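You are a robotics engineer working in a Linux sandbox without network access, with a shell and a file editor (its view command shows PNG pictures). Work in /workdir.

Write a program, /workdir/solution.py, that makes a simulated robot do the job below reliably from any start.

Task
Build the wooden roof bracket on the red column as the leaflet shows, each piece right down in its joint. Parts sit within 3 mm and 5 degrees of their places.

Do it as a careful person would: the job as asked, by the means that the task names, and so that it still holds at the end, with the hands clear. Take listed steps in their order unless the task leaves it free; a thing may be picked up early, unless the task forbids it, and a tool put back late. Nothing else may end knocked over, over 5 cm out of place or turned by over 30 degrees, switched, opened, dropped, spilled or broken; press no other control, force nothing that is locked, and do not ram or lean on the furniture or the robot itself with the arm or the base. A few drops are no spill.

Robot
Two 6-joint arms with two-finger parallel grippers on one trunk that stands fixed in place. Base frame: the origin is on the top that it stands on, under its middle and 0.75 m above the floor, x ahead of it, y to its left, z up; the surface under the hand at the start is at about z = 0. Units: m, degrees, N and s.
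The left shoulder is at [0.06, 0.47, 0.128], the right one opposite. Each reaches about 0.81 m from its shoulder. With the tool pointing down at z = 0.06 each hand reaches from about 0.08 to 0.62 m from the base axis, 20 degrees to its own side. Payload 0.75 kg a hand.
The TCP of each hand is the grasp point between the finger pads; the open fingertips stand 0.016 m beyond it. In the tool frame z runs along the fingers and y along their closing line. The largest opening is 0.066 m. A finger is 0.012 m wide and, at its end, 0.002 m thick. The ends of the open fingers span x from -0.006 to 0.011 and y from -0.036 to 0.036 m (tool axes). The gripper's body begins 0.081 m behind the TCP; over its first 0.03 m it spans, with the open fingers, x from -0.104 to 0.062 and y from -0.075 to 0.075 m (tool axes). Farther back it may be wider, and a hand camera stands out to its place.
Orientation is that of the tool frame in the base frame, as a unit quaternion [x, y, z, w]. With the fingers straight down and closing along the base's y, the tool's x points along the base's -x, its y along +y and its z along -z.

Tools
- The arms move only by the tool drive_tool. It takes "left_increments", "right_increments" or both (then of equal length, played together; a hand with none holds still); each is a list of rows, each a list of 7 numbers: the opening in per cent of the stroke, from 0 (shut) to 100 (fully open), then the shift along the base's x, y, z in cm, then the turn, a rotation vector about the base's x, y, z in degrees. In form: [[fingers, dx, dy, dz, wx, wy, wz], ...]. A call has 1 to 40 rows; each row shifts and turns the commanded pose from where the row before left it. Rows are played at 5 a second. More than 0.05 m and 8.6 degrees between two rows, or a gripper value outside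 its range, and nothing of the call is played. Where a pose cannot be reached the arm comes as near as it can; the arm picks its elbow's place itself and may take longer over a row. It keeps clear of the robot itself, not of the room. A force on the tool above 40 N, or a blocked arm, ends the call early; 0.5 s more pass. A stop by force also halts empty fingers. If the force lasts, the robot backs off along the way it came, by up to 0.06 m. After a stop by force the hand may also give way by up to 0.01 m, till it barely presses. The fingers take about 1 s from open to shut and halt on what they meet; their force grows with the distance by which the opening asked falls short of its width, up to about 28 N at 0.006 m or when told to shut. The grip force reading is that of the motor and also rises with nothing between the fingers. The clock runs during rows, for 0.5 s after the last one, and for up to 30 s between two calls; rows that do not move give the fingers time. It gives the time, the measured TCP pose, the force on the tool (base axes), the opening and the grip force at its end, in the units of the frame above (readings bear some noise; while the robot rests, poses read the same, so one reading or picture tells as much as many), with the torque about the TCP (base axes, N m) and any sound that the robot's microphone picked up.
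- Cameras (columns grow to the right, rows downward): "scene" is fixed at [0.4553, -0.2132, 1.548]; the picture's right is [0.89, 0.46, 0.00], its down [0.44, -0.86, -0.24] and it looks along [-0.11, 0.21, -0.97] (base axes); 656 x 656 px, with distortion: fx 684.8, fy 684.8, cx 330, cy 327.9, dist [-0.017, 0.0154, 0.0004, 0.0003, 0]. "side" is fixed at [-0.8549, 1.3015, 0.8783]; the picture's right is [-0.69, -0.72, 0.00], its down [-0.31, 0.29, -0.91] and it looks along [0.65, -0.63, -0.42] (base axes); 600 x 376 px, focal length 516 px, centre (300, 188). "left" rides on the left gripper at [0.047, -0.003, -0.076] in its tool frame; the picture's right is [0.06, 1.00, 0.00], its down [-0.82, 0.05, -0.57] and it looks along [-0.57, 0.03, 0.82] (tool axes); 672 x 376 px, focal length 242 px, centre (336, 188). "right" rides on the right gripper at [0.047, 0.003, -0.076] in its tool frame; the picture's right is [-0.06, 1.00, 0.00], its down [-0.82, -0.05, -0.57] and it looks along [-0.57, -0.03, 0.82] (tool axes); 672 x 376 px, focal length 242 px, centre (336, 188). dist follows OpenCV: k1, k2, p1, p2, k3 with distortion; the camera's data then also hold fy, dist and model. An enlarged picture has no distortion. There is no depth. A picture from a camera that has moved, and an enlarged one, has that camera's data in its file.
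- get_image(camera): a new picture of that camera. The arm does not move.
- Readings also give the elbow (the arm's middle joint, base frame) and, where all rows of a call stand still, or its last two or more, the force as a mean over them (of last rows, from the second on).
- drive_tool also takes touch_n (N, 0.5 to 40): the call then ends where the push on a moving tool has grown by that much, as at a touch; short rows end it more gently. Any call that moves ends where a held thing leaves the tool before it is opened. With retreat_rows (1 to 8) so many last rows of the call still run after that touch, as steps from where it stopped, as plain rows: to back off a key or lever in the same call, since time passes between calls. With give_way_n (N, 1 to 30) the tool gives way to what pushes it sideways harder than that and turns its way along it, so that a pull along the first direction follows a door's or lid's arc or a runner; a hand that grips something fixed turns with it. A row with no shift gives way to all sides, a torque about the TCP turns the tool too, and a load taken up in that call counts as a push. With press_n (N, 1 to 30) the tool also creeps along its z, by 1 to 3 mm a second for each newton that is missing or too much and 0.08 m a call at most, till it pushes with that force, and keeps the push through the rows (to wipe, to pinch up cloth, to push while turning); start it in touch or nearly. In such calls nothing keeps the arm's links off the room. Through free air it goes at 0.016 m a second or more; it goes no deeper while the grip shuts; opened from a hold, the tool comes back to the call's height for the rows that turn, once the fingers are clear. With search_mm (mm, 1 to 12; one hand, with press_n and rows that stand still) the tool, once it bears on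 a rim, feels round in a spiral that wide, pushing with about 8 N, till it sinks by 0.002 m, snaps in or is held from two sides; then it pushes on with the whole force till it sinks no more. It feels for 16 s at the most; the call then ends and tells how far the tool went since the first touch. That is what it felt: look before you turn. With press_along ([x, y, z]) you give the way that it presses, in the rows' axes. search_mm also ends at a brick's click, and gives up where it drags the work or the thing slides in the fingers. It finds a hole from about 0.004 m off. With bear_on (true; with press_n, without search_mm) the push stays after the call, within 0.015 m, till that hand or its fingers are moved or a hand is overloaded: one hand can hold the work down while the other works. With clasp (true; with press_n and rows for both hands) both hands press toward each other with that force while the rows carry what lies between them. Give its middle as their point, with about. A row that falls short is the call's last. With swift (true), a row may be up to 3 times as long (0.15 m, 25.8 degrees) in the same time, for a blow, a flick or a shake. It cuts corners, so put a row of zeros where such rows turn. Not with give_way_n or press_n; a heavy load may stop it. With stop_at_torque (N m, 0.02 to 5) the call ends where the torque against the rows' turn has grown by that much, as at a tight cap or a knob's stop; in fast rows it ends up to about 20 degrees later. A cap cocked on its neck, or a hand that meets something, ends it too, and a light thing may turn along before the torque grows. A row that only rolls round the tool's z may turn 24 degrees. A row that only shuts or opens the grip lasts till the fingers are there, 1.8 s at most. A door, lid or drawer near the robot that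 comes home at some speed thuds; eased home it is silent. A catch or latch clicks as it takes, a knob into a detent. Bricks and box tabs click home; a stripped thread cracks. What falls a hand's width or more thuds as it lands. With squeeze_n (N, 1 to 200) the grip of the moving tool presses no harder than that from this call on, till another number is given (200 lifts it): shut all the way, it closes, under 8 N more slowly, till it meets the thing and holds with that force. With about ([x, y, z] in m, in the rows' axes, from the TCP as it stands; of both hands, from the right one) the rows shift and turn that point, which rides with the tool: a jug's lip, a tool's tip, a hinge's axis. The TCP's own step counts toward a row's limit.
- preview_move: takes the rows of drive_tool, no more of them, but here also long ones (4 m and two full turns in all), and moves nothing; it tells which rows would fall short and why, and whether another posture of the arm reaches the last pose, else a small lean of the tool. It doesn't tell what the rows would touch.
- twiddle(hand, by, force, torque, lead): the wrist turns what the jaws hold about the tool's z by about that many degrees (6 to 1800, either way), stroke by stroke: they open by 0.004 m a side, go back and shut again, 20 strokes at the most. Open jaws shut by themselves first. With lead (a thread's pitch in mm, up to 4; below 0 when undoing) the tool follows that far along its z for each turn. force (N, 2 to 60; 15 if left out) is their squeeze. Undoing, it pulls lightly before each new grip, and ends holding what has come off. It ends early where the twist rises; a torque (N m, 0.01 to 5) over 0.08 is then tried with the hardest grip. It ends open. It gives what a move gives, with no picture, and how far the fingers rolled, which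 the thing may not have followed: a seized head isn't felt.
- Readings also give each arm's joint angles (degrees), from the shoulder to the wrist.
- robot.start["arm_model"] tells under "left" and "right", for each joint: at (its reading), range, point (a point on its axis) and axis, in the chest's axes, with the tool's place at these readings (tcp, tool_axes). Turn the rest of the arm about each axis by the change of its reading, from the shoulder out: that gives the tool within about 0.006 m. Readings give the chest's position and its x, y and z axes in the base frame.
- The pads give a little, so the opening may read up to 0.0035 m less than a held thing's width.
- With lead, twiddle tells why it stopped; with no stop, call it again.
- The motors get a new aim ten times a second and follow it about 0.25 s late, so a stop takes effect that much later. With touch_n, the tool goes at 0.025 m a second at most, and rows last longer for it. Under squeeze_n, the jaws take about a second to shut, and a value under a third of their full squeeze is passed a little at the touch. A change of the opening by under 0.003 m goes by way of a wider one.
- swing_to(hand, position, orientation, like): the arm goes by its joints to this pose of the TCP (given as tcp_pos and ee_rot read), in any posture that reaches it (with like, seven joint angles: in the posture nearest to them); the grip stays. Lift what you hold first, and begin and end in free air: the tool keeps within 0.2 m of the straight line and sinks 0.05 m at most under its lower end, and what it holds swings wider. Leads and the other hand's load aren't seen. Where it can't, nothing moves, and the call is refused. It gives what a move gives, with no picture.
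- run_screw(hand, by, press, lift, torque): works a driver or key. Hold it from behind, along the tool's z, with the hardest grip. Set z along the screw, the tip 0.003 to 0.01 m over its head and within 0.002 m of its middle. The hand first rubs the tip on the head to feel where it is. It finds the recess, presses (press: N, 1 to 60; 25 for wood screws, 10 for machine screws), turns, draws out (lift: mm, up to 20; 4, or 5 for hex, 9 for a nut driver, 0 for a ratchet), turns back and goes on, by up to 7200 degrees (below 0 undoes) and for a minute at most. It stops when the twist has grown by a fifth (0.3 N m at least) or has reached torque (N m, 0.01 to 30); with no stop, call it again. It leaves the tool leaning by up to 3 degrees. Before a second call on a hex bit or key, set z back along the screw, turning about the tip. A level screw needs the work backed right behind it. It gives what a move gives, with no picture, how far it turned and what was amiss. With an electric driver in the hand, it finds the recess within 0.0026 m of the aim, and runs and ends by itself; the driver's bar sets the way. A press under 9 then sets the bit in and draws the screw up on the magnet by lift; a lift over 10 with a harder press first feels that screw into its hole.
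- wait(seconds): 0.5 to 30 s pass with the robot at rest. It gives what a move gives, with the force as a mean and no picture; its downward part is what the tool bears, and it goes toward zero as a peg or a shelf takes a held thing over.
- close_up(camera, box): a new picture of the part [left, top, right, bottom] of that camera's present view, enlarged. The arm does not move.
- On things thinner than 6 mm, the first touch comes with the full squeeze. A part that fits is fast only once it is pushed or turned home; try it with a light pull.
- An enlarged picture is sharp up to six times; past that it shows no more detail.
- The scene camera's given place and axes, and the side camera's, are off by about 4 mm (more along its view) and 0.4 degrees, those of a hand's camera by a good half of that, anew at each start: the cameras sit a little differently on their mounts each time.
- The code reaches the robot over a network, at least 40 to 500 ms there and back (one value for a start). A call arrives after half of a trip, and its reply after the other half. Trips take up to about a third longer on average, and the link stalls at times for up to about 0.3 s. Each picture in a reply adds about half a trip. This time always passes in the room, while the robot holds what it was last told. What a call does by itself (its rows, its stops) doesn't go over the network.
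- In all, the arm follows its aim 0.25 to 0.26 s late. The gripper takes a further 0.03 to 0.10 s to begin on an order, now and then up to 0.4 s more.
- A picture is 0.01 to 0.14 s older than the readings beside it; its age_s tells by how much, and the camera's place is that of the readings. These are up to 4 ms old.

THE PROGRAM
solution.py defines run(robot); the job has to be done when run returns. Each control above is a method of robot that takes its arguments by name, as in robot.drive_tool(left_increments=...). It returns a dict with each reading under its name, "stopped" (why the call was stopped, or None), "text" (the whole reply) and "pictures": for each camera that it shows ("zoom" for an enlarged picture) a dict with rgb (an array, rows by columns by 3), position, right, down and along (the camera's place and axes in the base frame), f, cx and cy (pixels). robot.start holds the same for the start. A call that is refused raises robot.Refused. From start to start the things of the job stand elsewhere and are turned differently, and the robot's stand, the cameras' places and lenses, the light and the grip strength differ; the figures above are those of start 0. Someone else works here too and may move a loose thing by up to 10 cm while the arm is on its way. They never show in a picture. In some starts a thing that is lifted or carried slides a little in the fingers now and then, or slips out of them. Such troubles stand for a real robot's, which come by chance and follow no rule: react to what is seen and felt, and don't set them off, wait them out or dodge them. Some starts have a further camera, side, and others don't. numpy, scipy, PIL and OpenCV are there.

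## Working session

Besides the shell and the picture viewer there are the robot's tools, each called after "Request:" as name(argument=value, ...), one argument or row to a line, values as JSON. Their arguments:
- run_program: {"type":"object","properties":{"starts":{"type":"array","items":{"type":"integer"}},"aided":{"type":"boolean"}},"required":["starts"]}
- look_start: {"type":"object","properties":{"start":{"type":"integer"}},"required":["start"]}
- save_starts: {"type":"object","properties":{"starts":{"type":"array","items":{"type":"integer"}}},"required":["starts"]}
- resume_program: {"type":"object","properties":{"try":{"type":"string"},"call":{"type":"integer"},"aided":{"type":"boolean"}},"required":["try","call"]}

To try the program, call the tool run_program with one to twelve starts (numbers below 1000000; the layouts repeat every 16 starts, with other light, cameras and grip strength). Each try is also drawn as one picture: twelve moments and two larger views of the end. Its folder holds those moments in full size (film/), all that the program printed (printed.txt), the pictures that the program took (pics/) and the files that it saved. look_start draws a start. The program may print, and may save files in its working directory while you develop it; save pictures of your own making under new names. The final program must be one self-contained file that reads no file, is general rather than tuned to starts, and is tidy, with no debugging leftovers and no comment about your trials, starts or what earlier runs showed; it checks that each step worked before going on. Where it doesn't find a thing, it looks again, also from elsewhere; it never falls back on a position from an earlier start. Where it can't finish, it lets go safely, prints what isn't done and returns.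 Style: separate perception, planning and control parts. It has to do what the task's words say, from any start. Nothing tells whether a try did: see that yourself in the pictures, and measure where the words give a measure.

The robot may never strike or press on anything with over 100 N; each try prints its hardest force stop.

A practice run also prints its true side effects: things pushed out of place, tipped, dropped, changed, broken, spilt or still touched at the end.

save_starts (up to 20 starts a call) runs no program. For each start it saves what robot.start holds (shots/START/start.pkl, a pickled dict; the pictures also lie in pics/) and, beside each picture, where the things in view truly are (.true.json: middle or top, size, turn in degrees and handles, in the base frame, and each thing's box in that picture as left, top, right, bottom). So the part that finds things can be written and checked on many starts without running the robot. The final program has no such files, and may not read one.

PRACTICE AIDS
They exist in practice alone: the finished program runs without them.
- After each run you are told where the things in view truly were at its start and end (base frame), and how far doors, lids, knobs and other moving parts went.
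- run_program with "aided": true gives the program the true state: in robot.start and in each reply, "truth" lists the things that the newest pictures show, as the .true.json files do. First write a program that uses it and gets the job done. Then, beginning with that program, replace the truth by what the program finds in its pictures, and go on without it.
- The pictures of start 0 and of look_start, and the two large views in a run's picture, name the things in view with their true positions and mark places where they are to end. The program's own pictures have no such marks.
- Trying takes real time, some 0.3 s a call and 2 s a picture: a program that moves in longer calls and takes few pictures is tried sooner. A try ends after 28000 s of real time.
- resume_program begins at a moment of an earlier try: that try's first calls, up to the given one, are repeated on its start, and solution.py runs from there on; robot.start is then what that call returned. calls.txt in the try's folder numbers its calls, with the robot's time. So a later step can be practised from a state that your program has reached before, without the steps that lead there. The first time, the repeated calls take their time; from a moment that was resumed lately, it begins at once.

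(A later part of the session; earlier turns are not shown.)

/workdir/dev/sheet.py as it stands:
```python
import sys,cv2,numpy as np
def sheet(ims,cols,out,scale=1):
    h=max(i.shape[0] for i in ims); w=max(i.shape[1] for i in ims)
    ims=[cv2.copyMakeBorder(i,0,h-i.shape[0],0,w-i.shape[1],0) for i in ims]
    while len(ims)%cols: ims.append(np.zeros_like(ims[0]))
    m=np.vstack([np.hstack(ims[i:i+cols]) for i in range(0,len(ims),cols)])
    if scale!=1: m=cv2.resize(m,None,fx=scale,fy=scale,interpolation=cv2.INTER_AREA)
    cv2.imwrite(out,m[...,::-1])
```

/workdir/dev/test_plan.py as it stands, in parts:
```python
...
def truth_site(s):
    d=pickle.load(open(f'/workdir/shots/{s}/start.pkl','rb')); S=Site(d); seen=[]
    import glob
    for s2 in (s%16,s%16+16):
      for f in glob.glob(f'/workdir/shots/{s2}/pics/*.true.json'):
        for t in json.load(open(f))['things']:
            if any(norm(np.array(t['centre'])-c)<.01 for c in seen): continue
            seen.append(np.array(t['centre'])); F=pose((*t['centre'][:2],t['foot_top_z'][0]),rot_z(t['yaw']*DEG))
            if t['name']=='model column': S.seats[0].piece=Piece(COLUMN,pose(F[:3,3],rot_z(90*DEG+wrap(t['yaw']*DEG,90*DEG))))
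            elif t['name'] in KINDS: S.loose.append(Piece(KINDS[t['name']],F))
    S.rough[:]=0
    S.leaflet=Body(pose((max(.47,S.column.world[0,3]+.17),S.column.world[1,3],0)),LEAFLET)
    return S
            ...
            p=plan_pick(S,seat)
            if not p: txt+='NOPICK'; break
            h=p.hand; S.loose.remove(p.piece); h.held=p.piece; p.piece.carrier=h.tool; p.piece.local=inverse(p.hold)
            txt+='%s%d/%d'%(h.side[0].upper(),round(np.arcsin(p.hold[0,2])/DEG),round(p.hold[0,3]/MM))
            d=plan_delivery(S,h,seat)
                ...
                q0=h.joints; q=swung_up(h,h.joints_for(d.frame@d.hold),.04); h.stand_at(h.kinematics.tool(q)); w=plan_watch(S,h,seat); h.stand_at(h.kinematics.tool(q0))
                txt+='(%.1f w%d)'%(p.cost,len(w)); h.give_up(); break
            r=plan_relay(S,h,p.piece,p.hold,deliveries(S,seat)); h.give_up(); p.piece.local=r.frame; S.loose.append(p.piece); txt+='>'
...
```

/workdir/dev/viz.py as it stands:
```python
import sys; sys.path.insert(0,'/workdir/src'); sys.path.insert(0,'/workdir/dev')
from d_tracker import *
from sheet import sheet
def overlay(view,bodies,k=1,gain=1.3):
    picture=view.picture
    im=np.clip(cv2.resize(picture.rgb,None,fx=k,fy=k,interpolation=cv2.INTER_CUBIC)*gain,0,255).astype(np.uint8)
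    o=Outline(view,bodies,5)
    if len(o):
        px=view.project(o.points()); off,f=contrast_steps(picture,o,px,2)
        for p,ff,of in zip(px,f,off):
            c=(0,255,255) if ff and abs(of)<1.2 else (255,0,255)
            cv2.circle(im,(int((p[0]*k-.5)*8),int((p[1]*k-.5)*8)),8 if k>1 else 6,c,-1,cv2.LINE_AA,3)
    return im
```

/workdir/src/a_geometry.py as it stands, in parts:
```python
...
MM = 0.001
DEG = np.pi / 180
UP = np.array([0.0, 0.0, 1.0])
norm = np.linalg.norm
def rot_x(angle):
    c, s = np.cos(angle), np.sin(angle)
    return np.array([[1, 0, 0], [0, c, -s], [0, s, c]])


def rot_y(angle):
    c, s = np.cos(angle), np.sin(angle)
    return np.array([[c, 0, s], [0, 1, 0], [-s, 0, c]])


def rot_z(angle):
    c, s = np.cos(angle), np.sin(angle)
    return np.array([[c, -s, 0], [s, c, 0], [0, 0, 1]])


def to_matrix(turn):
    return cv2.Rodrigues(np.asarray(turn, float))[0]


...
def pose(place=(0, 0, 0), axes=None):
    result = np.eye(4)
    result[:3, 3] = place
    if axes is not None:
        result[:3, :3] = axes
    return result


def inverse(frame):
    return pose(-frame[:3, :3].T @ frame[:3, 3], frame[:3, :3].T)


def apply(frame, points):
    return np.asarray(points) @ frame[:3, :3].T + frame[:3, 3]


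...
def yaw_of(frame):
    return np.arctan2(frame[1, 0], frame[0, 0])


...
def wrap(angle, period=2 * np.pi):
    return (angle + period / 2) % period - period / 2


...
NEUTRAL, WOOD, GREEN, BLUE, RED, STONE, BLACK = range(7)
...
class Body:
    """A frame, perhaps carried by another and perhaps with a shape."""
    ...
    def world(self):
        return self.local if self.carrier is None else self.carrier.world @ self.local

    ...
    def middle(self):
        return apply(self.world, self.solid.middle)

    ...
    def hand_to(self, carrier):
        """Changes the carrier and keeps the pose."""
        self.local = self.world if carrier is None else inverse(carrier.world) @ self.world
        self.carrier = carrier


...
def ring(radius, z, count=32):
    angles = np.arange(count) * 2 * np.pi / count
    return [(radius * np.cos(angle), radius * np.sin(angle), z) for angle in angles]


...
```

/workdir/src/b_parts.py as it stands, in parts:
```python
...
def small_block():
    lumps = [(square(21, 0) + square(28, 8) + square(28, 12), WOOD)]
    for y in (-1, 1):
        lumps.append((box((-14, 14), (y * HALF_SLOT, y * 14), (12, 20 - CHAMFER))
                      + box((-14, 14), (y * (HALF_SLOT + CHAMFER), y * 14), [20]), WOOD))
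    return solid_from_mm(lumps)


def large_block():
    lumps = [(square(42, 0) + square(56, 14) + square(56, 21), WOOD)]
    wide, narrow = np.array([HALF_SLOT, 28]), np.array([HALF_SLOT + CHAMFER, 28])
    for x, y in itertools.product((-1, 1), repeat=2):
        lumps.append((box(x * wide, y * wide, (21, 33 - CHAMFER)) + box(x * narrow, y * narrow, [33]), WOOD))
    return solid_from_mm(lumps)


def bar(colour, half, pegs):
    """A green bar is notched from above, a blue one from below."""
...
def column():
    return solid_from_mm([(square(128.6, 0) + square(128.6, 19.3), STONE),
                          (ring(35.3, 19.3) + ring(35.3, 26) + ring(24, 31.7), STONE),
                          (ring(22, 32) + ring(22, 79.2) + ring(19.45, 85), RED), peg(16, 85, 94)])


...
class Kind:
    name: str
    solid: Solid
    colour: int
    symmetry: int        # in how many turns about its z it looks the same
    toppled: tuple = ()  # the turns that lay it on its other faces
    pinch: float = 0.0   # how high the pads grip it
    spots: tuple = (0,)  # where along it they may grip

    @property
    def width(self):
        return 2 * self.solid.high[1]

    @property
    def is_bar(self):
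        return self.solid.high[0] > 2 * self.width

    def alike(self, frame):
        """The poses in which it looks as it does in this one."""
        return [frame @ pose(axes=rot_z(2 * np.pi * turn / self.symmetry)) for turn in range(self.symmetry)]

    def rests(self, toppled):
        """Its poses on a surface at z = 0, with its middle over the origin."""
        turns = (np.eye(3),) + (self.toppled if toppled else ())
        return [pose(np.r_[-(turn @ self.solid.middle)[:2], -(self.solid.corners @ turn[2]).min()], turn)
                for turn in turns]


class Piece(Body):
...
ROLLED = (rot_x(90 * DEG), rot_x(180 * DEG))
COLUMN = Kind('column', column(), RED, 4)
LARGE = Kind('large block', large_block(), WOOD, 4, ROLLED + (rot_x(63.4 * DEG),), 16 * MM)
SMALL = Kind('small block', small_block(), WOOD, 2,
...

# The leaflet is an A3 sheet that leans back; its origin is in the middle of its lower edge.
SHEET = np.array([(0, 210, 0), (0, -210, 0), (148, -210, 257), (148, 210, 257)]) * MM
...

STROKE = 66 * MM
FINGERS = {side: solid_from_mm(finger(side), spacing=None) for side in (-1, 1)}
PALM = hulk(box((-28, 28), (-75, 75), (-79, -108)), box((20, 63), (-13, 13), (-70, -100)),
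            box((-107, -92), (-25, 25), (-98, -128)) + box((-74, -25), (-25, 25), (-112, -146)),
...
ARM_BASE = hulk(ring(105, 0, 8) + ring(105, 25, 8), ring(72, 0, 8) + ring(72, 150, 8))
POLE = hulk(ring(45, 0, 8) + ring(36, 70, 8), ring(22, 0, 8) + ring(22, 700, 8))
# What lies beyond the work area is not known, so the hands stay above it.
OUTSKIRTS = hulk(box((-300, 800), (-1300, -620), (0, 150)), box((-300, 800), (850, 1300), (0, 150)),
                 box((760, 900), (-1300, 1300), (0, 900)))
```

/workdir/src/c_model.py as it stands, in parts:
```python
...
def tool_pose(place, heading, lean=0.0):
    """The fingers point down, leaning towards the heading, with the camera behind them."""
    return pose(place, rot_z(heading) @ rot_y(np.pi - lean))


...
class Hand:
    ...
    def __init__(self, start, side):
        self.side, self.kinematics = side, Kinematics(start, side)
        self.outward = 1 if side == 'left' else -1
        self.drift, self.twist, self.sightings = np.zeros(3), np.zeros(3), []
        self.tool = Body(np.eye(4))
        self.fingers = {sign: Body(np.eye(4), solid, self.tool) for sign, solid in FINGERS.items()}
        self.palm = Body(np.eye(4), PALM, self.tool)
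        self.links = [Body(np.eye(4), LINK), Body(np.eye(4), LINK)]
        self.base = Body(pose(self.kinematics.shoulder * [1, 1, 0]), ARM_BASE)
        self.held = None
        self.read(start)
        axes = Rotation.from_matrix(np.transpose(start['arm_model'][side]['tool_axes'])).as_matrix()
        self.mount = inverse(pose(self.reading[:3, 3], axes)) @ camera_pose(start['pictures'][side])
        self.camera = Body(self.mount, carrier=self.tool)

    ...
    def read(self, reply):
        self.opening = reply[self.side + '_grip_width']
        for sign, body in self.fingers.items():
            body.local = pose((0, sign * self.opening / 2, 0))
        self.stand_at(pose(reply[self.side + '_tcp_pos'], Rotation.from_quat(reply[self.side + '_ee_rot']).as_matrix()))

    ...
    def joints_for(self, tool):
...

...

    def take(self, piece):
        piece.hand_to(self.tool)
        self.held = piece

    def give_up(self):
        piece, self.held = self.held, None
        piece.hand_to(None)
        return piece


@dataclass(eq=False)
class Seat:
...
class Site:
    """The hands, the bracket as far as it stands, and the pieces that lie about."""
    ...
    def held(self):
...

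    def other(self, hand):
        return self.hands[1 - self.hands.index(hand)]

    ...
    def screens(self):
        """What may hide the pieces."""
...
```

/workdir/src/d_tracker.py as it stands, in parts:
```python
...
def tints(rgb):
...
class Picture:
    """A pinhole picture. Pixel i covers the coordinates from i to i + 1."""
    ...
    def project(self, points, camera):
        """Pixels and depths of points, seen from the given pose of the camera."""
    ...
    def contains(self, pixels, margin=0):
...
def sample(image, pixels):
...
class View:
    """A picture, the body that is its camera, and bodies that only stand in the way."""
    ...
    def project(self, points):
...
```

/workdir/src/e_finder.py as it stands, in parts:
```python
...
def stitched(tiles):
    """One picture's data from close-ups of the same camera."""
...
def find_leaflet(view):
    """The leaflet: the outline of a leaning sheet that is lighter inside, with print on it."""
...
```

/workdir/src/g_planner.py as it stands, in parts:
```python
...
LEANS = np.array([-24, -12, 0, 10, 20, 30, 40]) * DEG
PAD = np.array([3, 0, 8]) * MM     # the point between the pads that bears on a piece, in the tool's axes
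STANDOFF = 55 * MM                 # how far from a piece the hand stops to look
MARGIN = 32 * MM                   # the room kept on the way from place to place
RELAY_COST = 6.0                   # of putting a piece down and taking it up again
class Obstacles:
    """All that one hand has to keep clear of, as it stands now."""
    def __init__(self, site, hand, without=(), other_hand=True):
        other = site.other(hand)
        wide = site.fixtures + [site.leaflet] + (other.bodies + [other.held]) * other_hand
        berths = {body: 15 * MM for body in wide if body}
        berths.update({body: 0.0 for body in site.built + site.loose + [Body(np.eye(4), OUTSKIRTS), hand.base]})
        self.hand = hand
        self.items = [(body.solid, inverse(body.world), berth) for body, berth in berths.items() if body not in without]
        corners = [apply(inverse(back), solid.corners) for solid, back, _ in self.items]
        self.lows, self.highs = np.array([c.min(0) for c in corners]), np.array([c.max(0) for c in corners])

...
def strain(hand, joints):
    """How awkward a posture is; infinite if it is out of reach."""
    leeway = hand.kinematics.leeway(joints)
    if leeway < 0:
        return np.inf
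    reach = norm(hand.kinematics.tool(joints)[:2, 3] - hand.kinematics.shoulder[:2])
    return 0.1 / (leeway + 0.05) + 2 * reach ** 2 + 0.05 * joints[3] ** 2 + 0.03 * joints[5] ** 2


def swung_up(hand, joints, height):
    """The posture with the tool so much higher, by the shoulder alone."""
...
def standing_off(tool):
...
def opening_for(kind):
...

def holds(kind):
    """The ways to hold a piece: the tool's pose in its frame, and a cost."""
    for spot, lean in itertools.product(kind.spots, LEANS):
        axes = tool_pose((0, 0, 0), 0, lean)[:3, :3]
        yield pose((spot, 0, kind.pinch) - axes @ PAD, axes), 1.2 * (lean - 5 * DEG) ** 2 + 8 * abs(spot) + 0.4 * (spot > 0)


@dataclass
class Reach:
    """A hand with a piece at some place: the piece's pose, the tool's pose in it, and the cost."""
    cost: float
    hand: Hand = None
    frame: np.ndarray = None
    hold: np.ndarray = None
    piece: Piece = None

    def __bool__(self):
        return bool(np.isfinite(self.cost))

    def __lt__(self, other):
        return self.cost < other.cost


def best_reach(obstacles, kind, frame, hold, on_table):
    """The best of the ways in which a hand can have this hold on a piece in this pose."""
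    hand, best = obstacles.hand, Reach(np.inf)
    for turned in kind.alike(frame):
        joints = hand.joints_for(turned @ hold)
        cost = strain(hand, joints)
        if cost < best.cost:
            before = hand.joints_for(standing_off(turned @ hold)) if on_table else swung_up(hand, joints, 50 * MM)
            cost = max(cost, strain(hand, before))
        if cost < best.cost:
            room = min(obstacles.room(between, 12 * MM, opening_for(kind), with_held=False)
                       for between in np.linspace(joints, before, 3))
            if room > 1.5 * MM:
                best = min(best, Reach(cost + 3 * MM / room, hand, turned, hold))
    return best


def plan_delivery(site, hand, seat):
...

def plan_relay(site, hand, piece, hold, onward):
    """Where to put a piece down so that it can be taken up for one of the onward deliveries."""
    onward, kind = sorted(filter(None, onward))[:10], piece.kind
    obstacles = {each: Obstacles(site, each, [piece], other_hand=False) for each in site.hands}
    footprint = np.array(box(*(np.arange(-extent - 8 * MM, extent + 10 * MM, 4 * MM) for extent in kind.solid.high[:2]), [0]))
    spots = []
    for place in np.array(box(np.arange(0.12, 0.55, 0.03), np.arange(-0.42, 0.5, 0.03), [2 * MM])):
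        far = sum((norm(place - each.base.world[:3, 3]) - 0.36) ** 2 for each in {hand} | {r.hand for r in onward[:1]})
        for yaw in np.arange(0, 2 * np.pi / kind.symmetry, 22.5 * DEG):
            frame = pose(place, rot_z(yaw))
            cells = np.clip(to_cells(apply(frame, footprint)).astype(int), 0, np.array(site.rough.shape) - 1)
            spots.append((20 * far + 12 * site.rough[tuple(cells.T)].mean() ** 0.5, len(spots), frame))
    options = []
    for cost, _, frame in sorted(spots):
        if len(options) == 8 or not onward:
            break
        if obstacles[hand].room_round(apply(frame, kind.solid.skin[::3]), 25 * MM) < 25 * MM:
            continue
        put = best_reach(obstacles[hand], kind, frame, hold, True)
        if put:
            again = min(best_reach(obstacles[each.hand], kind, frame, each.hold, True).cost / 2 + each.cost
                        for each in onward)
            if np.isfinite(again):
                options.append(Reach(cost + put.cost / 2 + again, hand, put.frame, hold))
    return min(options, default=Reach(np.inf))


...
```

```bash
cd /workdir; cat > /tmp/t.py <<'E'
import sys; sys.path.insert(0,'/workdir/dev')
from test_plan import *
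for s in range(16):
    S=truth_site(s)
    for p in S.loose:
        ok=[best_reach(Obstacles(S,h,[p],False),p.kind,p.world,hold,True).cost for h in S.hands for hold,c in holds(p.kind)]
        if min(ok)==np.inf:
            h=min(S.hands,key=lambda h:norm(p.middle-h.base.world[:3,3])); v=p.middle-h.base.world[:3,3]
            kin=[strain(h,h.joints_for(T@hold))<np.inf for hold,c in holds(p.kind) for T in p.kind.alike(p.world)]
            kin2=[strain(h,h.joints_for(standing_off(T@hold)))<np.inf for hold,c in holds(p.kind) for T in p.kind.alike(p.world)]
            print(s,p.kind.name,p.middle[:2],h.side,'r %.3f'%norm(v[:2]),'rel %d'%(wrap(yaw_of(p.world)-np.arctan2(v[1],v[0]),np.pi)/DEG),'kin',sum(kin),sum(np.array(kin)&kin2),'leaf',S.leaflet.world[:2,3],'col',S.column.world[:2,3])
E
python3 /tmp/t.py
```

```text
4 small block [ 0.56 -0.24] right r 0.548 rel -6 kin 6 5 leaf [ 0.49 -0.05] col [ 0.32 -0.05]
4 small block [ 0.05 -0.07] right r 0.402 rel -55 kin 14 14 leaf [ 0.49 -0.05] col [ 0.32 -0.05]
6 small block [ 0.6  -0.32] right r 0.562 rel -9 kin 7 7 leaf [ 0.47 -0.02] col [ 0.3  -0.02]
8 small block [0.02 0.09] left r 0.384 rel 83 kin 14 14 leaf [0.5  0.17] col [0.33 0.17]
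10 small block [ 0.56 -0.23] right r 0.558 rel 67 kin 11 10 leaf [ 0.53 -0.04] col [ 0.36 -0.04]
11 large block [0.46 0.19] left r 0.489 rel 72 kin 27 25 leaf [0.5 0.2] col [0.33 0.2 ]
12 small block [0.45 0.01] left r 0.603 rel -61 kin 6 5 leaf [ 0.49 -0.01] col [ 0.32 -0.01]
12 small block [ 0.58 -0.25] right r 0.566 rel -44 kin 9 8 leaf [ 0.49 -0.01] col [ 0.32 -0.01]
12 small block [ 0.47 -0.11] right r 0.542 rel -56 kin 12 10 leaf [ 0.49 -0.01] col [ 0.32 -0.01]
14 small block [ 0.15 -0.37] right r 0.136 rel -81 kin 14 14 leaf [0.47 0.04] col [0.21 0.04]
```

```bash
cd /workdir; cat > /tmp/t2.py <<'E'
import sys,glob; sys.path.insert(0,'/workdir/dev')
from test_plan import *
L={}
for s in range(32):
    d=pickle.load(open(f'shots/{s}/start.pkl','rb')); pic=Picture(d['pictures']['scene']); b=find_leaflet(View(pic,Body(pic.camera),[])); L.setdefault(s%16,[]).append(np.r_[b.world[:2,3],yaw_of(b.world)])
for f in sorted(glob.glob('/workdir/runs/01[67]_start*/out.pkl')):
    s=int(f.split('start')[1].split('/')[0]); o=pickle.load(open(f,'rb')); pic=Picture(stitched([d for b,d in o['tiles']])); b=find_leaflet(View(pic,Body(pic.camera),[])); L[s%16].append(np.r_[b.world[:2,3],yaw_of(b.world)])
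for k,v in L.items(): print(k,*v)
pickle.dump({k:np.median(v,0) for k,v in L.items()},open('dev/leaflets.pkl','wb'))
E
python3 /tmp/t2.py; python3 - <<'E'
t=open('/workdir/dev/test_plan.py').read()
t=t.replace("S.leaflet=Body(pose((max(.47,S.column.world[0,3]+.17),S.column.world[1,3],0)),LEAFLET)","l=pickle.load(open('/workdir/dev/leaflets.pkl','rb'))[s%16]; S.leaflet=Body(pose((*l[:2],0),rot_z(l[2])),LEAFLET)")
open('/workdir/dev/test_plan.py','w').write(t)
E
python3 /tmp/t.py; python3 - <<'E'
import cv2,sys,numpy as np,pickle
sys.path.insert(0,'/workdir/dev')
from viz import *
ims=[]
for s in range(32):
    d=pickle.load(open(f'/workdir/shots/{s}/start.pkl','rb'))
    if 'side' in d['pictures'] and len(ims)<4:
        p=Picture(d['pictures']['side']); v=View(p,Body(p.camera),[]); im=p.rgb.copy(); S=Site(d)
        for b in S.screens():
            for l in b.solid.lumps: cv2.polylines(im,[cv2.convexHull(v.project(apply(b.world,l)).astype(np.int32))],True,(255,255,0),1)
        ims.append(im)
sheet(ims,2,'/tmp/a.png')
E
```

```text
0 [0.51 0.13 0.05] [0.53 0.12 0.05] [0.52 0.13 0.04]
1 [ 0.46  0.05 -0.02] [ 0.47  0.05 -0.02] [ 0.46  0.05 -0.01]
2 [ 0.52 -0.01  0.02] [0.52 0.01 0.02] [ 0.52 -0.01  0.01]
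3 [ 0.46 -0.02 -0.05] [ 0.47 -0.04 -0.04] [ 0.46 -0.02 -0.05]
4 [ 0.53 -0.    0.06] [0.53 0.01 0.02] [0.53 0.01 0.02]
5 [0.51 0.   0.03] [0.53 0.   0.02] [ 0.52 -0.    0.03]
6 [ 0.53 -0.04  0.  ] [ 0.51 -0.04  0.01] [ 0.53 -0.04  0.  ]
7 [ 0.46  0.15 -0.02] [0.47 0.14 0.  ] [0.47 0.14 0.  ]
8 [0.47 0.15 0.02] [0.48 0.15 0.01] [0.48 0.16 0.01]
9 [ 0.52  0.06 -0.06] [ 0.51  0.06 -0.06] [ 0.52  0.06 -0.07]
10 [0.52 0.03 0.  ] [0.53 0.03 0.  ] [ 0.53  0.03 -0.01]
11 [0.54 0.2  0.04] [0.54 0.19 0.04] [0.54 0.19 0.04]
12 [0.52 0.02 0.  ] [0.53 0.03 0.01] [0.53 0.03 0.01]
13 [ 0.52 -0.    0.02] [ 0.5  -0.01  0.01] [ 0.5  -0.01  0.  ]
14 [ 0.47 -0.03 -0.01] [ 0.48 -0.02 -0.02]
15 [ 0.52  0.07 -0.02] [0.54 0.07 0.01]
3 small block [ 0.54 -0.3 ] right r 0.510 rel 0 kin 5 5 leaf [ 0.46 -0.02] col [ 0.19 -0.01]
4 small block [ 0.56 -0.24] right r 0.548 rel -6 kin 6 5 leaf [0.53 0.01] col [ 0.32 -0.05]
4 small block [ 0.05 -0.07] right r 0.402 rel -55 kin 14 14 leaf [0.53 0.01] col [ 0.32 -0.05]
8 small block [0.02 0.09] left r 0.384 rel 83 kin 14 14 leaf [0.48 0.15] col [0.33 0.17]
12 small block [ 0.58 -0.25] right r 0.566 rel -44 kin 9 8 leaf [0.53 0.03] col [ 0.32 -0.01]
14 small block [ 0.15 -0.37] right r 0.136 rel -81 kin 14 14 leaf [ 0.48 -0.03] col [0.21 0.04]
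```

View /tmp/a.png

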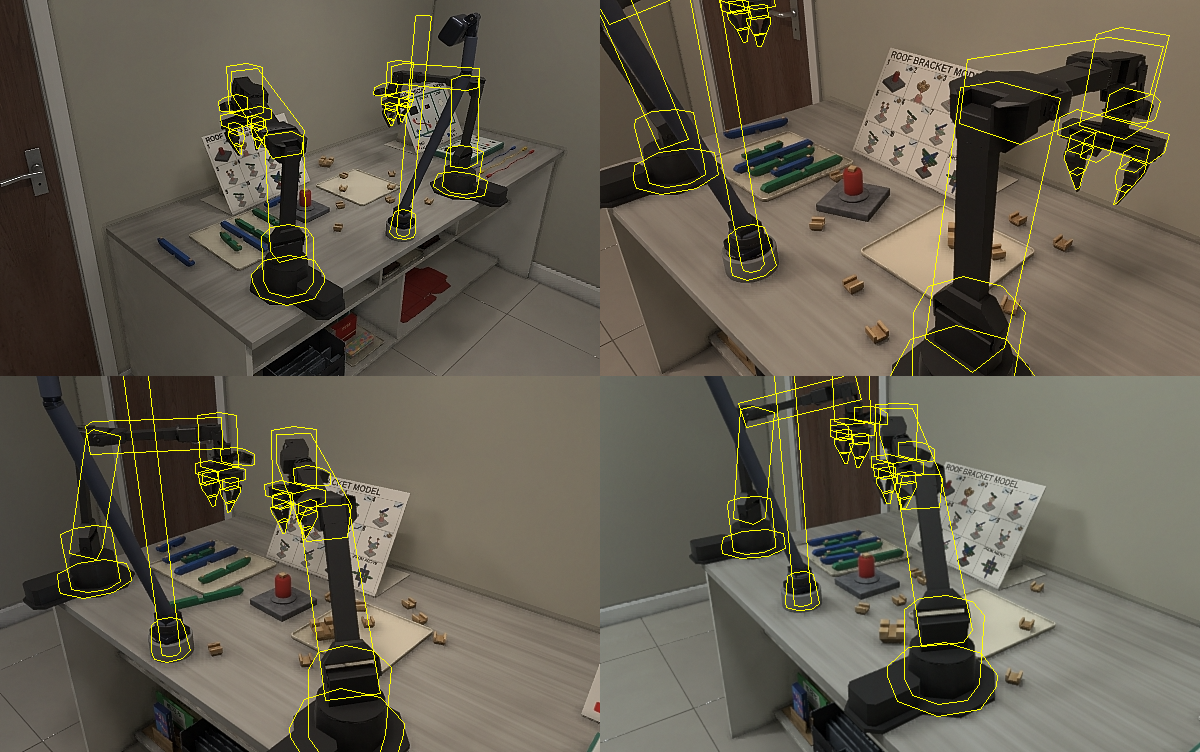

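```bash
cd /workdir; python3 - <<'E'
import cv2,sys,numpy as np,pickle
sys.path.insert(0,'/workdir/dev')
from viz import *
tot=0
for s in range(32):
    d=pickle.load(open(f'/workdir/shots/{s}/start.pkl','rb'))
    if 'side' not in d['pictures']: continue
    A=np.array(box(np.arange(-.3,.1,.004),np.arange(-.1,.1,.004),[0.5])); sc=0
    P=np.array([0,0,.05])+np.linspace(.15,1,20)[None,:,None]*(A[:,None]-[0,0,.05])
    for c in ('side','scene'):
        p=Picture(d['pictures'][c]); px=p.project(P,p.camera)[0]; t=p.tints[...,1]-p.tints[...,0]; t=t-np.median(t)
        m=cv2.GaussianBlur(((t>.15)&(p.smooth.mean(2)<90)).astype(np.float32),(0,0),4); sc=sc+(sample(m,px)*p.contains(px)).mean(1)
    print(s,A[sc.argmax()].round(3),sc.max().round(2),end='; '); tot=tot+sc
print(A[tot.argmax()])
E
python3 - <<'E'
import cv2,sys,numpy as np,pickle
sys.path.insert(0,'/workdir/dev')
from test_plan import *
from viz import *
ims=[]
for s,c in ((3,(.54,-.3)),(4,(.56,-.24)),(12,(.58,-.25)),(14,(.15,-.37)),(19,(.54,-.3)),(20,(.56,-.24)),(28,(.58,-.25)),(30,(.15,-.37))):
    d=pickle.load(open(f'/workdir/shots/{s}/start.pkl','rb')); p=Picture(d['pictures']['scene']); v=View(p,Body(p.camera),[]); S=truth_site(s); im=cv2.resize(p.rgb,None,fx=2,fy=2,interpolation=cv2.INTER_CUBIC)
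    for b in [S.leaflet,S.hands[1].base]:
        for l in b.solid.lumps: cv2.polylines(im,[cv2.convexHull((2*v.project(apply(b.world,l))).astype(np.int32))],True,(255,255,0),1)
    u=(2*v.project(np.r_[c,0])).astype(int); im=cv2.copyMakeBorder(im,150,150,150,150,0); ims.append(im[u[1]:u[1]+300,u[0]:u[0]+300])
sheet(ims,4,'/tmp/a.png')
E
```

```text
0 [-0.128  0.008  0.5  ] 1.55; 1 [-0.132  0.004  0.5  ] 1.93; 2 [-0.128 -0.008  0.5  ] 1.55; 3 [-0.132 -0.004  0.5  ] 1.77; 4 [-0.108  0.004  0.5  ] 1.3; 5 [-0.124 -0.004  0.5  ] 1.84; 6 [-0.116  0.096  0.5  ] 1.45; 7 [-0.136  0.     0.5  ] 1.88; 8 [-0.132 -0.036  0.5  ] 1.72; 9 [-0.12   0.016  0.5  ] 1.79; 10 [-0.12  -0.008  0.5  ] 1.5; 11 [-0.128  0.008  0.5  ] 1.88; 12 [-0.156 -0.02   0.5  ] 1.6; 13 [-0.12  -0.008  0.5  ] 1.4; 14 [-0.124 -0.012  0.5  ] 1.56; 15 [-0.076  0.036  0.5  ] 1.41; 16 [-0.116 -0.004  0.5  ] 1.44; 17 [-0.136  0.016  0.5  ] 1.11; 18 [-0.088 -0.024  0.5  ] 1.37; 19 [-0.132  0.008  0.5  ] 1.83; 20 [-0.128 -0.008  0.5  ] 1.7; 21 [-0.12   0.012  0.5  ] 1.58; 22 [-0.136  0.     0.5  ] 1.53; 23 [-0.128 -0.012  0.5  ] 1.63; 24 [-0.128 -0.004  0.5  ] 1.65; 25 [-0.132 -0.02   0.5  ] 1.42; 26 [-0.128 -0.004  0.5  ] 1.82; 27 [-0.128 -0.012  0.5  ] 1.75; 28 [-0.128  0.008  0.5  ] 1.67; 29 [-0.124  0.008  0.5  ] 1.36; 30 [-0.124 -0.012  0.5  ] 1.62; 31 [-0.048  0.06   0.5  ] 1.17; [-1.28000000e-01  8.32667268e-17  5.00000000e-01]
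```

View /tmp/a.png

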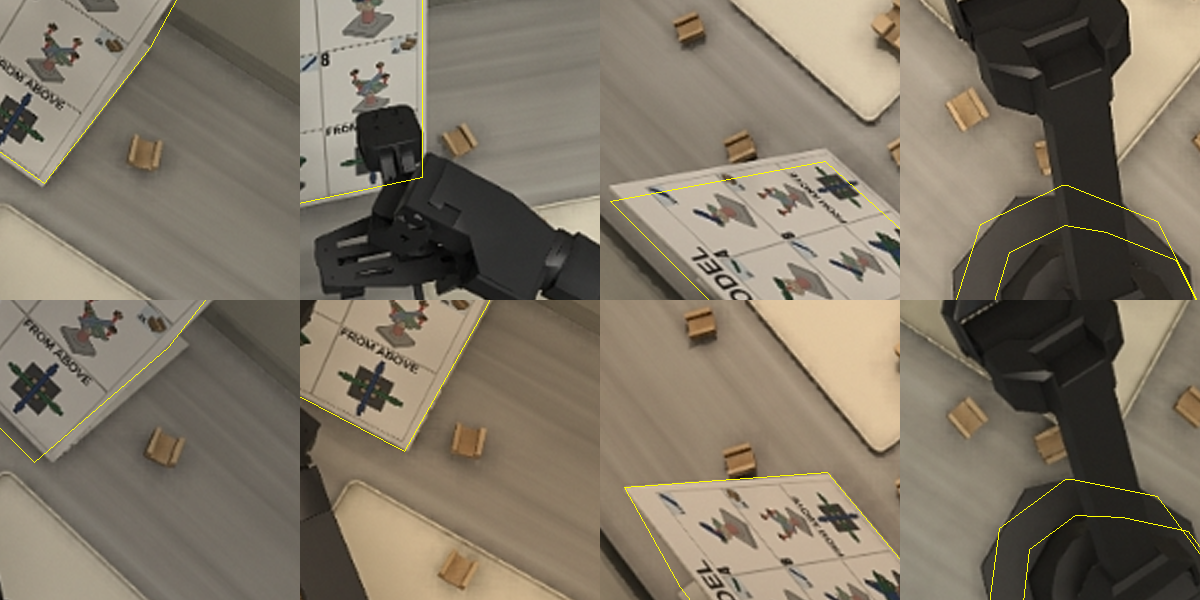

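```bash
cd /workdir/src
python3 - <<'E'
t=open('b_parts.py').read()
t=t.replace("ring(22, 0, 8) + ring(22, 700, 8))","ring(20, 50, 8) + [(x - 160, y, z) for x, y, z in ring(20, 610, 8)])")
t=t.replace('''    pinch: float = 0.0   # how high the pads grip it
    spots: tuple = (0,)  # where along it they may grip
''','''    grips: tuple = ()    # where the pads may go: x and z (mm), the hand's heading (degrees), and a cost
''')
a=t.index("LARGE = Kind("); b=t.index("# The leaflet is an A3")
t=t[:a]+'''LARGE = Kind('large block', large_block(), WOOD, 4, ROLLED + (rot_x(63.4 * DEG),), [(0, 16, 0, 0.0)])
SMALL = Kind('small block', small_block(), WOOD, 2, ROLLED + (rot_x(66.4 * DEG), rot_y(90 * DEG), rot_y(66.4 * DEG)),
             [(0, 13.5, 0, 0.0), (0, 11.5, 90, 1.5)])
BARS = [[Kind(name.format(word), bar(colour, half, pegs), colour, 2, ROLLED,
              [(end * x, 12, 0, x / 120 + 0.4 * (end > 0)) for x in spots for end in (-1, 1)])
         for word, colour in (('green', GREEN), ('blue', BLUE))]
        for name, half, pegs, spots in (('short {} arm', 62, True, (43,)), ('long {} arm', 100, True, (23, 80)),
                                        ('{} beam', 122, False, (28, 55)))]

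'''+t[b:]
open('b_parts.py','w').write(t)

t=open('g_planner.py').read()
t=t.replace('''        wide = site.fixtures + [site.leaflet] + (other.bodies + [other.held]) * other_hand
        berths = {body: 15 * MM for body in wide if body}
        berths.update({body: 0.0 for body in site.built + site.loose + [Body(np.eye(4), OUTSKIRTS), hand.base]})
        self.hand = hand
''','''        berths = dict.fromkeys(site.built + site.loose + [Body(np.eye(4), OUTSKIRTS)], 0.0)
        berths.update(dict.fromkeys(site.fixtures, 6 * MM))
        berths.update(dict.fromkeys(filter(None, [site.leaflet] + (other.bodies + [other.held]) * other_hand), 15 * MM))
        self.hand = hand
''')
a=t.index("def holds(kind):"); b=t.index("def plan_relay(")
t=t[:a]+'''def holds(kind):
    """The ways to hold a piece: the tool's pose in its frame, and a cost."""
    for (x, z, heading, cost), lean in itertools.product(kind.grips, LEANS):
        axes = tool_pose((0, 0, 0), heading * DEG, lean)[:3, :3]
        yield pose(np.array([x, 0, z]) * MM - axes @ PAD, axes), cost + 1.2 * (lean - 5 * DEG) ** 2


def askew(hold):
    """Ways to come at a block that is hemmed in; the closing fingers turn it into the hold."""
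    pad, heading = apply(hold, PAD), np.cross(hold[:3, 1], UP)
    for yaw, roll in itertools.product(np.array([0, -14, 14, -27, 27]) * DEG, np.array([0, -12, 12]) * DEG):
        yield pose(pad, rot_z(yaw) @ to_matrix(roll * heading)) @ pose(-pad) @ hold, 4 * abs(yaw) + 12 * abs(roll)


@dataclass
class Reach:
    """A hand with a piece at some place: the cost, the piece's pose, and the tool's pose in the piece's frame."""
    cost: float
    hand: Hand = None
    frame: np.ndarray = None
    hold: np.ndarray = None
    piece: Piece = None

    def __bool__(self):
        return bool(np.isfinite(self.cost))

    def __lt__(self, other):
        return self.cost < other.cost


def best_reach(obstacles, kind, frame, hold, on_table):
    """The best of the ways in which a hand can have this hold on a piece in this pose."""
    hand, best = obstacles.hand, Reach(np.inf)
    for turned in kind.alike(frame):
        joints = hand.joints_for(turned @ hold)
        cost = strain(hand, joints)
        if cost < best.cost:
            before = hand.joints_for(standing_off(turned @ hold)) if on_table else swung_up(hand, joints, 50 * MM)
            cost = max(cost, strain(hand, before))
        if cost < best.cost:
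            room = obstacles.room(joints, 12 * MM, opening_for(kind), with_held=False)
            for later in np.linspace(joints, before, 3)[1:] if room > 1.5 * MM else ():
                room = min(room, obstacles.room(later, 16 * MM, opening_for(kind), with_held=False) - 4 * MM)
            if room > 1.5 * MM:
                best = min(best, Reach(cost + 3 * MM / room, hand, turned, hold))
    return best


def plan_delivery(site, hand, seat):
    """How the hand can bring what it holds to the seat."""
    return best_reach(Obstacles(site, hand, other_hand=False), seat.kind, seat.target(), inverse(hand.held.local), False)


def deliveries(site, seat):
    """For each hand and each hold: how it can bring a piece to the seat."""
    options, target = [], seat.target()
    for hand in site.hands:
        obstacles = Obstacles(site, hand, other_hand=False)
        for hold, cost in holds(seat.kind):
            reach = best_reach(obstacles, seat.kind, target, hold, False)
            options.append(Reach(reach.cost + cost, hand, reach.frame, hold))
    return options


def plan_pick(site, seat):
    """Which piece to take for the seat, by which hand and how; it may have to be put down on the way."""
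    onward = deliveries(site, seat)
    pieces = [piece for piece in site.loose if piece.kind is seat.kind]
    for hemmed_in in (False, True)[:1 if seat.kind.is_bar else 2]:
        options = []
        for piece, hand in itertools.product(pieces, site.hands):
            obstacles = Obstacles(site, hand, [piece], other_hand=False)
            for delivery, (hold, cost) in zip((each for each in onward if each.hand is hand), holds(seat.kind)):
                later = min(delivery.cost, RELAY_COST + cost + min(onward).cost)
                for approach, extra in askew(hold) if hemmed_in else [(hold, 0.0)]:
                    reach = best_reach(obstacles, piece.kind, piece.world, approach, True)
                    options.append((Reach(reach.cost / 2 + extra + later, hand, reach.frame, approach, piece), delivery))
        for pick, delivery in sorted(options, key=lambda option: option[0])[:12]:
            if pick and (delivery or plan_relay(site, pick.hand, pick.piece, delivery.hold, onward)):
                return pick
    return Reach(np.inf)


'''+t[b:]
t=t.replace('''    return 0.1 / (leeway + 0.05) + 2 * reach ** 2 + 0.05 * joints[3] ** 2 + 0.03 * joints[5] ** 2
''','''    tried = sum(2 * np.exp(-(norm(joints - failed) / 0.3) ** 2) for failed in hand.failures)
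    return 0.1 / (leeway + 0.05) + 2 * reach ** 2 + 0.05 * joints[3] ** 2 + 0.03 * joints[5] ** 2 + tried
''')
open('g_planner.py','w').write(t)
t=open('c_model.py').read()
t=t.replace('''        self.held = None
        self.read(start)''','''        self.held = None
        self.failures = []  # postures in which something did not work
        self.read(start)''')
t=t.replace('''    def take(self, piece):
        piece.hand_to(self.tool)
        self.held = piece
''','''    def take(self, piece):
        """The closing fingers have centred the piece and turned two of its faces flush with them."""
        piece.hand_to(self.tool)
        axes = piece.local[:3, :3]
        across = axes[:, np.abs(axes[1]).argmax()]
        turn = Rotation.align_vectors([[0, np.sign(across[1]), 0]], [across])[0].as_matrix()
        pivot = apply(piece.local, np.clip(apply(inverse(piece.local), PAD), piece.solid.low, piece.solid.high))
        piece.local = pose(pivot, turn) @ pose(-pivot) @ piece.local
        piece.local[1, 3] -= apply(piece.local, piece.solid.middle)[1]
        self.held = piece
''')
open('c_model.py','w').write(t)
t=open('g_planner.py').read()
t=t.replace("PAD = np.array([3, 0, 8]) * MM     # the point between the pads that bears on a piece, in the tool's axes\n","")
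open('g_planner.py','w').write(t)
t=open('b_parts.py').read()
t=t.replace("STROKE = 66 * MM\n","STROKE = 66 * MM\nPAD = np.array([3, 0, 8]) * MM  # the point between the pads that bears on a piece\n")
open('b_parts.py','w').write(t)
E
cd /workdir; sed -i "s/p.piece.local=inverse(p.hold)/p.piece.local=inverse(p.hold); p.piece.hand_to(None); h.take(p.piece); p.hold=inverse(p.piece.local)/; s/round(np.arcsin(p.hold\[0,2\])\/DEG),round(p.hold\[0,3\]\/MM))/round(np.arcsin(p.hold[0,2]+p.hold[1,2])\/DEG),round(p.hold[0,3]\/MM))+('X' if abs(p.hold[0,1])>.7 else '')/; s/(%.1f w%d)'%(p.cost,len(w))/(%.1f)'%(p.cost)/" dev/test_plan.py
python3 dev/test_plan.py 0 1 2 3 4 5 6 7 > /tmp/p1.txt 2>&1 & python3 dev/test_plan.py 8 9 10 11 12 13 14 15 > /tmp/p2.txt 2>&1; wait; cat /tmp/p1.txt /tmp/p2.txt | grep -v missing
```

```text
   R30/-1(2.2) L10/-41(1.5) L10/-41(1.8) L10/2(1.3) L0/3(1.3) L30/-1(1.8) L30/-1(1.8) L0/-20(1.5) L10/-21(1.7) R20/0(1.5) R0/3>L10/2(1.1) R0/3>L10/2(1.4) R30/0X(4.4) L20/-28(1.4) L10/-26(1.4) 10s
   R10/2(1.5) L10/-41(1.6) L10/-41(1.8) R10/2(1.4) L10/2(1.2) R20/0(1.8) R10/2(1.4) L10/-21(1.5) L10/-21(1.8) R0/3(1.3) L40/-3(2.3) R40/-3(2.4) R10/2(1.4) L20/-28(1.5) L10/-26(1.6) 7s
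   R0/3(1.2) L10/-41(1.9) L10/-41(2.0) R0/3(1.1) R10/2(1.4) R10/2(1.4) R0/3(1.3) L10/-21(1.9) L10/-78(2.2) R10/2(1.2) R20/0(1.7) R20/0(1.7) R20/0(1.9) L20/-28(1.8) L20/-28(2.1) 7s
   R0/3(1.2) L10/-41(1.6) L0/-40(2.0) R0/3(1.1) R10/2(1.4) R10/2(1.4) R0/3(1.4) L0/-20(1.6) L10/-21(1.7) R10/2(1.3) R20/0(1.8) R-12/5(1.9) R-12/0X(3.9) L0/-25(1.5) L10/-26(1.6) 7s
   R0/3(1.2) L10/-41(1.9) L40/-46(3.6) R0/3(1.1) R10/2(1.3) R10/2(1.4) R0/3(1.2) L10/-21(1.9) L0/-20>R10/-21(1.7) R10/2(1.2) R20/0(1.7) R40/-3(2.7) R20/0X(3.9) L20/-28(2.0) L0/-25>R10/-26(1.6) 10s
   R10/2(1.4) L10/-41(1.8) L10/-41(2.0) R10/2(1.2) R20/0(1.6) R20/0(1.7) R0/3(1.3) L10/-21(1.8) L10/-21(1.9) R10/2(1.4) R30/-1(2.2) R-24/6(2.5) R-24/0X(6.4) L10/-26(1.6) L10/-26(1.9) 8s
   R0/3(1.2) L10/-41(1.9) L10/-41(2.1) R0/3(1.2) R10/2(1.4) R10/2(1.4) R10/2(1.2) L10/-21(2.0) L10/-21(2.2) R0/3(1.2) L10/2(1.5) R-24/6(2.0) R40/-3(2.4) L10/-26(1.6) L40/-31(2.8) 8s
   L10/2(1.2) L0/-40(1.4) L0/-40(1.8) L10/2(1.1) L10/2(1.1) L20/0(1.5) L-12/5(1.5) L0/-20(1.3) L10/-21(1.6) L20/0(1.6) L30/-1(1.5) R0/3>L10/2(1.2) R40/-3(2.1) L0/-25(1.1) L10/-26(1.3) 9s
   L20/0(1.8) L10/-41(1.5) L0/-40(1.6) L0/3(1.3) L10/2(1.2) L0/3(1.4) L30/-1(1.7) L0/-20(1.4) L10/-21(1.7) R40/0X(4.7) R0/3>L10/2(1.0) R0/3>L10/2(1.2) R30/-1(2.0) L0/-25(1.4) L10/-26(1.4) 10s
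   R20/0(1.7) L10/-41(1.6) L10/-41(1.6) L10/2(1.3) L0/3(1.3) L10/2(1.6) L-12/5(1.6) L0/-20(1.8) L10/-21(1.6) R10/2(1.3) L-24/6(1.6) R30/0X(4.7) R40/-3(3.1) L10/-26(1.4) L10/-26(1.5) 8s
   R0/3(1.3) L10/-41(1.9) L30/-44(3.4) R0/3(1.2) L10/2(1.4) R10/2(1.6) R0/3(1.2) L10/-21(1.9) L0/-20>R10/-21(1.8) R10/2(1.3) R30/-1(1.9) R30/-1(2.0) NOPICK L20/-28(1.8) L0/-25>R10/-26(1.6) 9s
   L0/3(1.1) L10/-41(1.5) L0/-40(1.7) L10/2(1.2) L-12/5(1.1) L20/0(1.8) L40/0X(5.1) L0/-20(1.4) L10/-21(1.5) R40/-3(2.2) R0/3>L10/2(1.0) R0/3>L10/2(1.2) R40/-3>L10/2(1.1) L20/-28(1.4) L10/-26(1.2) 11s
   R10/2(1.4) L10/-41(1.8) L10/-41(1.9) R10/2(1.2) L10/2(1.5) R-12/5(1.6) R10/2(1.5) L10/-21(1.8) L10/-21(1.8) R10/2(1.4) L-12/5(2.0) R-24/6(2.2) R30/0X(4.3) L10/-26(1.7) L10/-26(1.6) 7s
   R10/2(1.4) L10/-41(1.6) L10/-41(1.8) R10/2(1.3) L20/0(1.6) R30/-1(2.0) R10/2(1.5) L0/-20(1.6) L10/-21(1.8) R20/0(1.4) R40/-3(2.4) R30/0X(4.9) R-24/6(2.0) L30/-56(2.3) L10/-26(1.5) 7s
   R10/2(1.3) L10/-41(1.6) L10/-41(1.8) R0/3(1.2) L10/2(1.4) R20/0(1.6) R0/3(1.2) L0/-20(1.5) L10/-21(1.7) R0/3(1.2) L30/-1(1.7) R30/-1(1.9) R-12/0X(3.6) L10/-26(1.3) L10/-26(1.5) 8s
   L20/0(1.6) L0/-40(1.9) L10/-41(1.5) L0/3(1.2) L0/3(1.3) L10/2(1.5) R40/0X(4.8) L0/-20(1.5) L10/-21(1.5) R20/0(1.6) R0/3>L10/2(1.2) R40/0X(5.0) R40/0X(5.3) L10/-26(1.4) L10/-26(1.3) 8s
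```

```bash
cd /workdir; cat > /tmp/t.py <<'E'
import sys; sys.path.insert(0,'/workdir/dev')
from test_plan import *
S=truth_site(10); p=min(S.loose,key=lambda p:norm(p.middle[:2]-[.56,-.23])); h=S.hands[1]; O=Obstacles(S,h,[p],False); print(p.world[:3,3],S.leaflet.world[:3,3]*1000,yaw_of(p.world)/DEG,[q.world[:2,3] for q in S.loose if norm(q.middle-p.middle)<.15])
res=[]
for hd in range(-180,180,15):
  for lean in (-35,-24,-12,0,10,20,30,40,50):
    for roll in (-24,-12,0,12,24):
        R=rot_z(hd*DEG)@rot_x(roll*DEG)@rot_y(np.pi-lean*DEG); T=pose(p.world[:3,3]+[0,0,.0135]-R@PAD,R); q=h.joints_for(T); q2=h.joints_for(standing_off(T))
        if strain(h,q)<np.inf and strain(h,q2)<np.inf: res.append((round(min(O.room(q,.02,.046),O.room(q2,.02,.046))*1000,1),hd,lean,roll))
print(sorted(res)[::-1][:40])
E
python3 /tmp/t.py
```

```text
[ 0.56 -0.23  0.  ] [526.  28.   0.] 93.0 [array([ 0.56, -0.23]), array([ 0.45, -0.22])]
[(np.float64(9.1), -60, -35, 0), (np.float64(9.1), -75, -35, 0), (np.float64(9.1), -90, -35, 0), (np.float64(9.1), -105, -35, 0), (np.float64(9.1), -120, -35, 0), (np.float64(8.8), 105, 20, 0), (np.float64(8.6), 105, 50, 0), (np.float64(8.6), 90, 50, 0), (np.float64(8.6), 75, 50, 0), (np.float64(8.6), 60, 50, 0), (np.float64(8.5), 105, 30, 0), (np.float64(8.4), 105, 40, 0), (np.float64(8.4), 90, 40, 0), (np.float64(8.4), 75, 40, 0), (np.float64(8.4), 60, 40, 0), (np.float64(7.9), 120, 30, 0), (np.float64(7.9), -90, -24, 0), (np.float64(7.8), -105, -24, 0), (np.float64(7.7), 45, 50, 0), (np.float64(7.5), 90, 30, 0), (np.float64(7.2), -120, -24, 0), (np.float64(6.5), 45, 40, 0), (np.float64(5.7), -135, -35, 0), (np.float64(5.3), -75, -24, 0), (np.float64(4.6), -75, -12, 12), (np.float64(4.6), -90, -12, 12), (np.float64(4.5), 90, 10, -12), (np.float64(4.4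), -60, -24, 0), (np.float64(4.2), -45, -35, 12), (np.float64(4.2), -60, -24, 12), (np.float64(4.2), -60, -35, 12), (np.float64(4.2), -75, -24, 12), (np.float64(4.2), -75, -35, 12), (np.float64(4.2), -90, -24, 12), (np.float64(4.2), -90, -24, -12), (np.float64(4.2), -90, -35, 12), (np.float64(4.2), -90, -35, -12), (np.float64(4.2), -105, -24, 12), (np.float64(4.2), -105, -24, -12), (np.float64(4.2), -105, -35, 12)]
```

```bash
cd /workdir; cat > /tmp/t.py <<'E'
import sys; sys.path.insert(0,'/workdir/dev')
from test_plan import *
S=truth_site(10)
for seat in S.seats[1:13]: seat.piece=Piece(seat.kind,seat.home); seat.piece.carrier=seat.carrier.piece
seat=S.seats[13]; print(seat.target()[:3,3],yaw_of(S.column.world)/DEG)
print([(d.hand.side,round(d.cost,1)) for d in deliveries(S,seat)])
p=min(S.loose,key=lambda p:norm(p.middle[:2]-[.56,-.23])); S.loose=[p]; h=S.hands[1]
print([round(best_reach(Obstacles(S,h,[p],False),p.kind,p.world,hold,True).cost,1) for hold,c in holds(SMALL)])
print(plan_pick(S,seat).cost)
E
python3 /tmp/t.py
```

```text
[ 0.27 -0.06  0.16] 105.0
[('left', np.float64(inf)), ('left', np.float64(inf)), ('left', np.float64(inf)), ('left', np.float64(inf)), ('left', np.float64(inf)), ('left', np.float64(inf)), ('left', np.float64(inf)), ('left', np.float64(inf)), ('left', np.float64(inf)), ('left', np.float64(inf)), ('left', np.float64(3.9)), ('left', np.float64(3.5)), ('left', np.float64(3.7)), ('left', np.float64(4.1)), ('right', np.float64(1.2)), ('right', np.float64(1.0)), ('right', np.float64(0.9)), ('right', np.float64(0.8)), ('right', np.float64(0.9)), ('right', np.float64(1.1)), ('right', np.float64(1.3)), ('right', np.float64(3.4)), ('right', np.float64(3.1)), ('right', np.float64(2.8)), ('right', np.float64(3.0)), ('right', np.float64(3.2)), ('right',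 np.float64(3.5)), ('right', np.float64(3.8))]
[np.float64(1.4), inf, inf, inf, np.float64(1.4), np.float64(1.3), np.float64(1.3), inf, inf, inf, inf, inf, inf, inf]
1.5976048656379662
```

```bash
cd /workdir; sed -i "s/if not p: txt+='NOPICK'; break/if not p: txt+='NOPICK'+str([(q.world[:3,3],yaw_of(q.world)\/DEG,[round(best_reach(Obstacles(S,h,[q],False),q.kind,q.world,hold,True).cost,1) for h in S.hands for hold,c in holds(q.kind)]) for q in S.loose if q.kind is seat.kind]); break/" dev/test_plan.py; python3 dev/test_plan.py 10
```

```text
start 10 15 missing {}
   R0/3(1.3) L10/-41(1.9) L30/-44(3.4) R0/3(1.2) L10/2(1.4) R10/2(1.6) R0/3(1.2) L10/-21(1.9) L0/-20>R10/-21(1.8) R10/2(1.3) R30/-1(1.9) R30/-1(2.0) NOPICK[(array([ 0.48, -0.05,  0.  ]), np.float64(5.0), [inf, inf, inf, inf, inf, inf, inf, inf, inf, inf, inf, inf, inf, inf, inf, inf, inf, inf, inf, inf, inf, inf, inf, inf, inf, inf, inf, inf])] L20/-28(1.8) L0/-25>R10/-26(1.6) 12s
```

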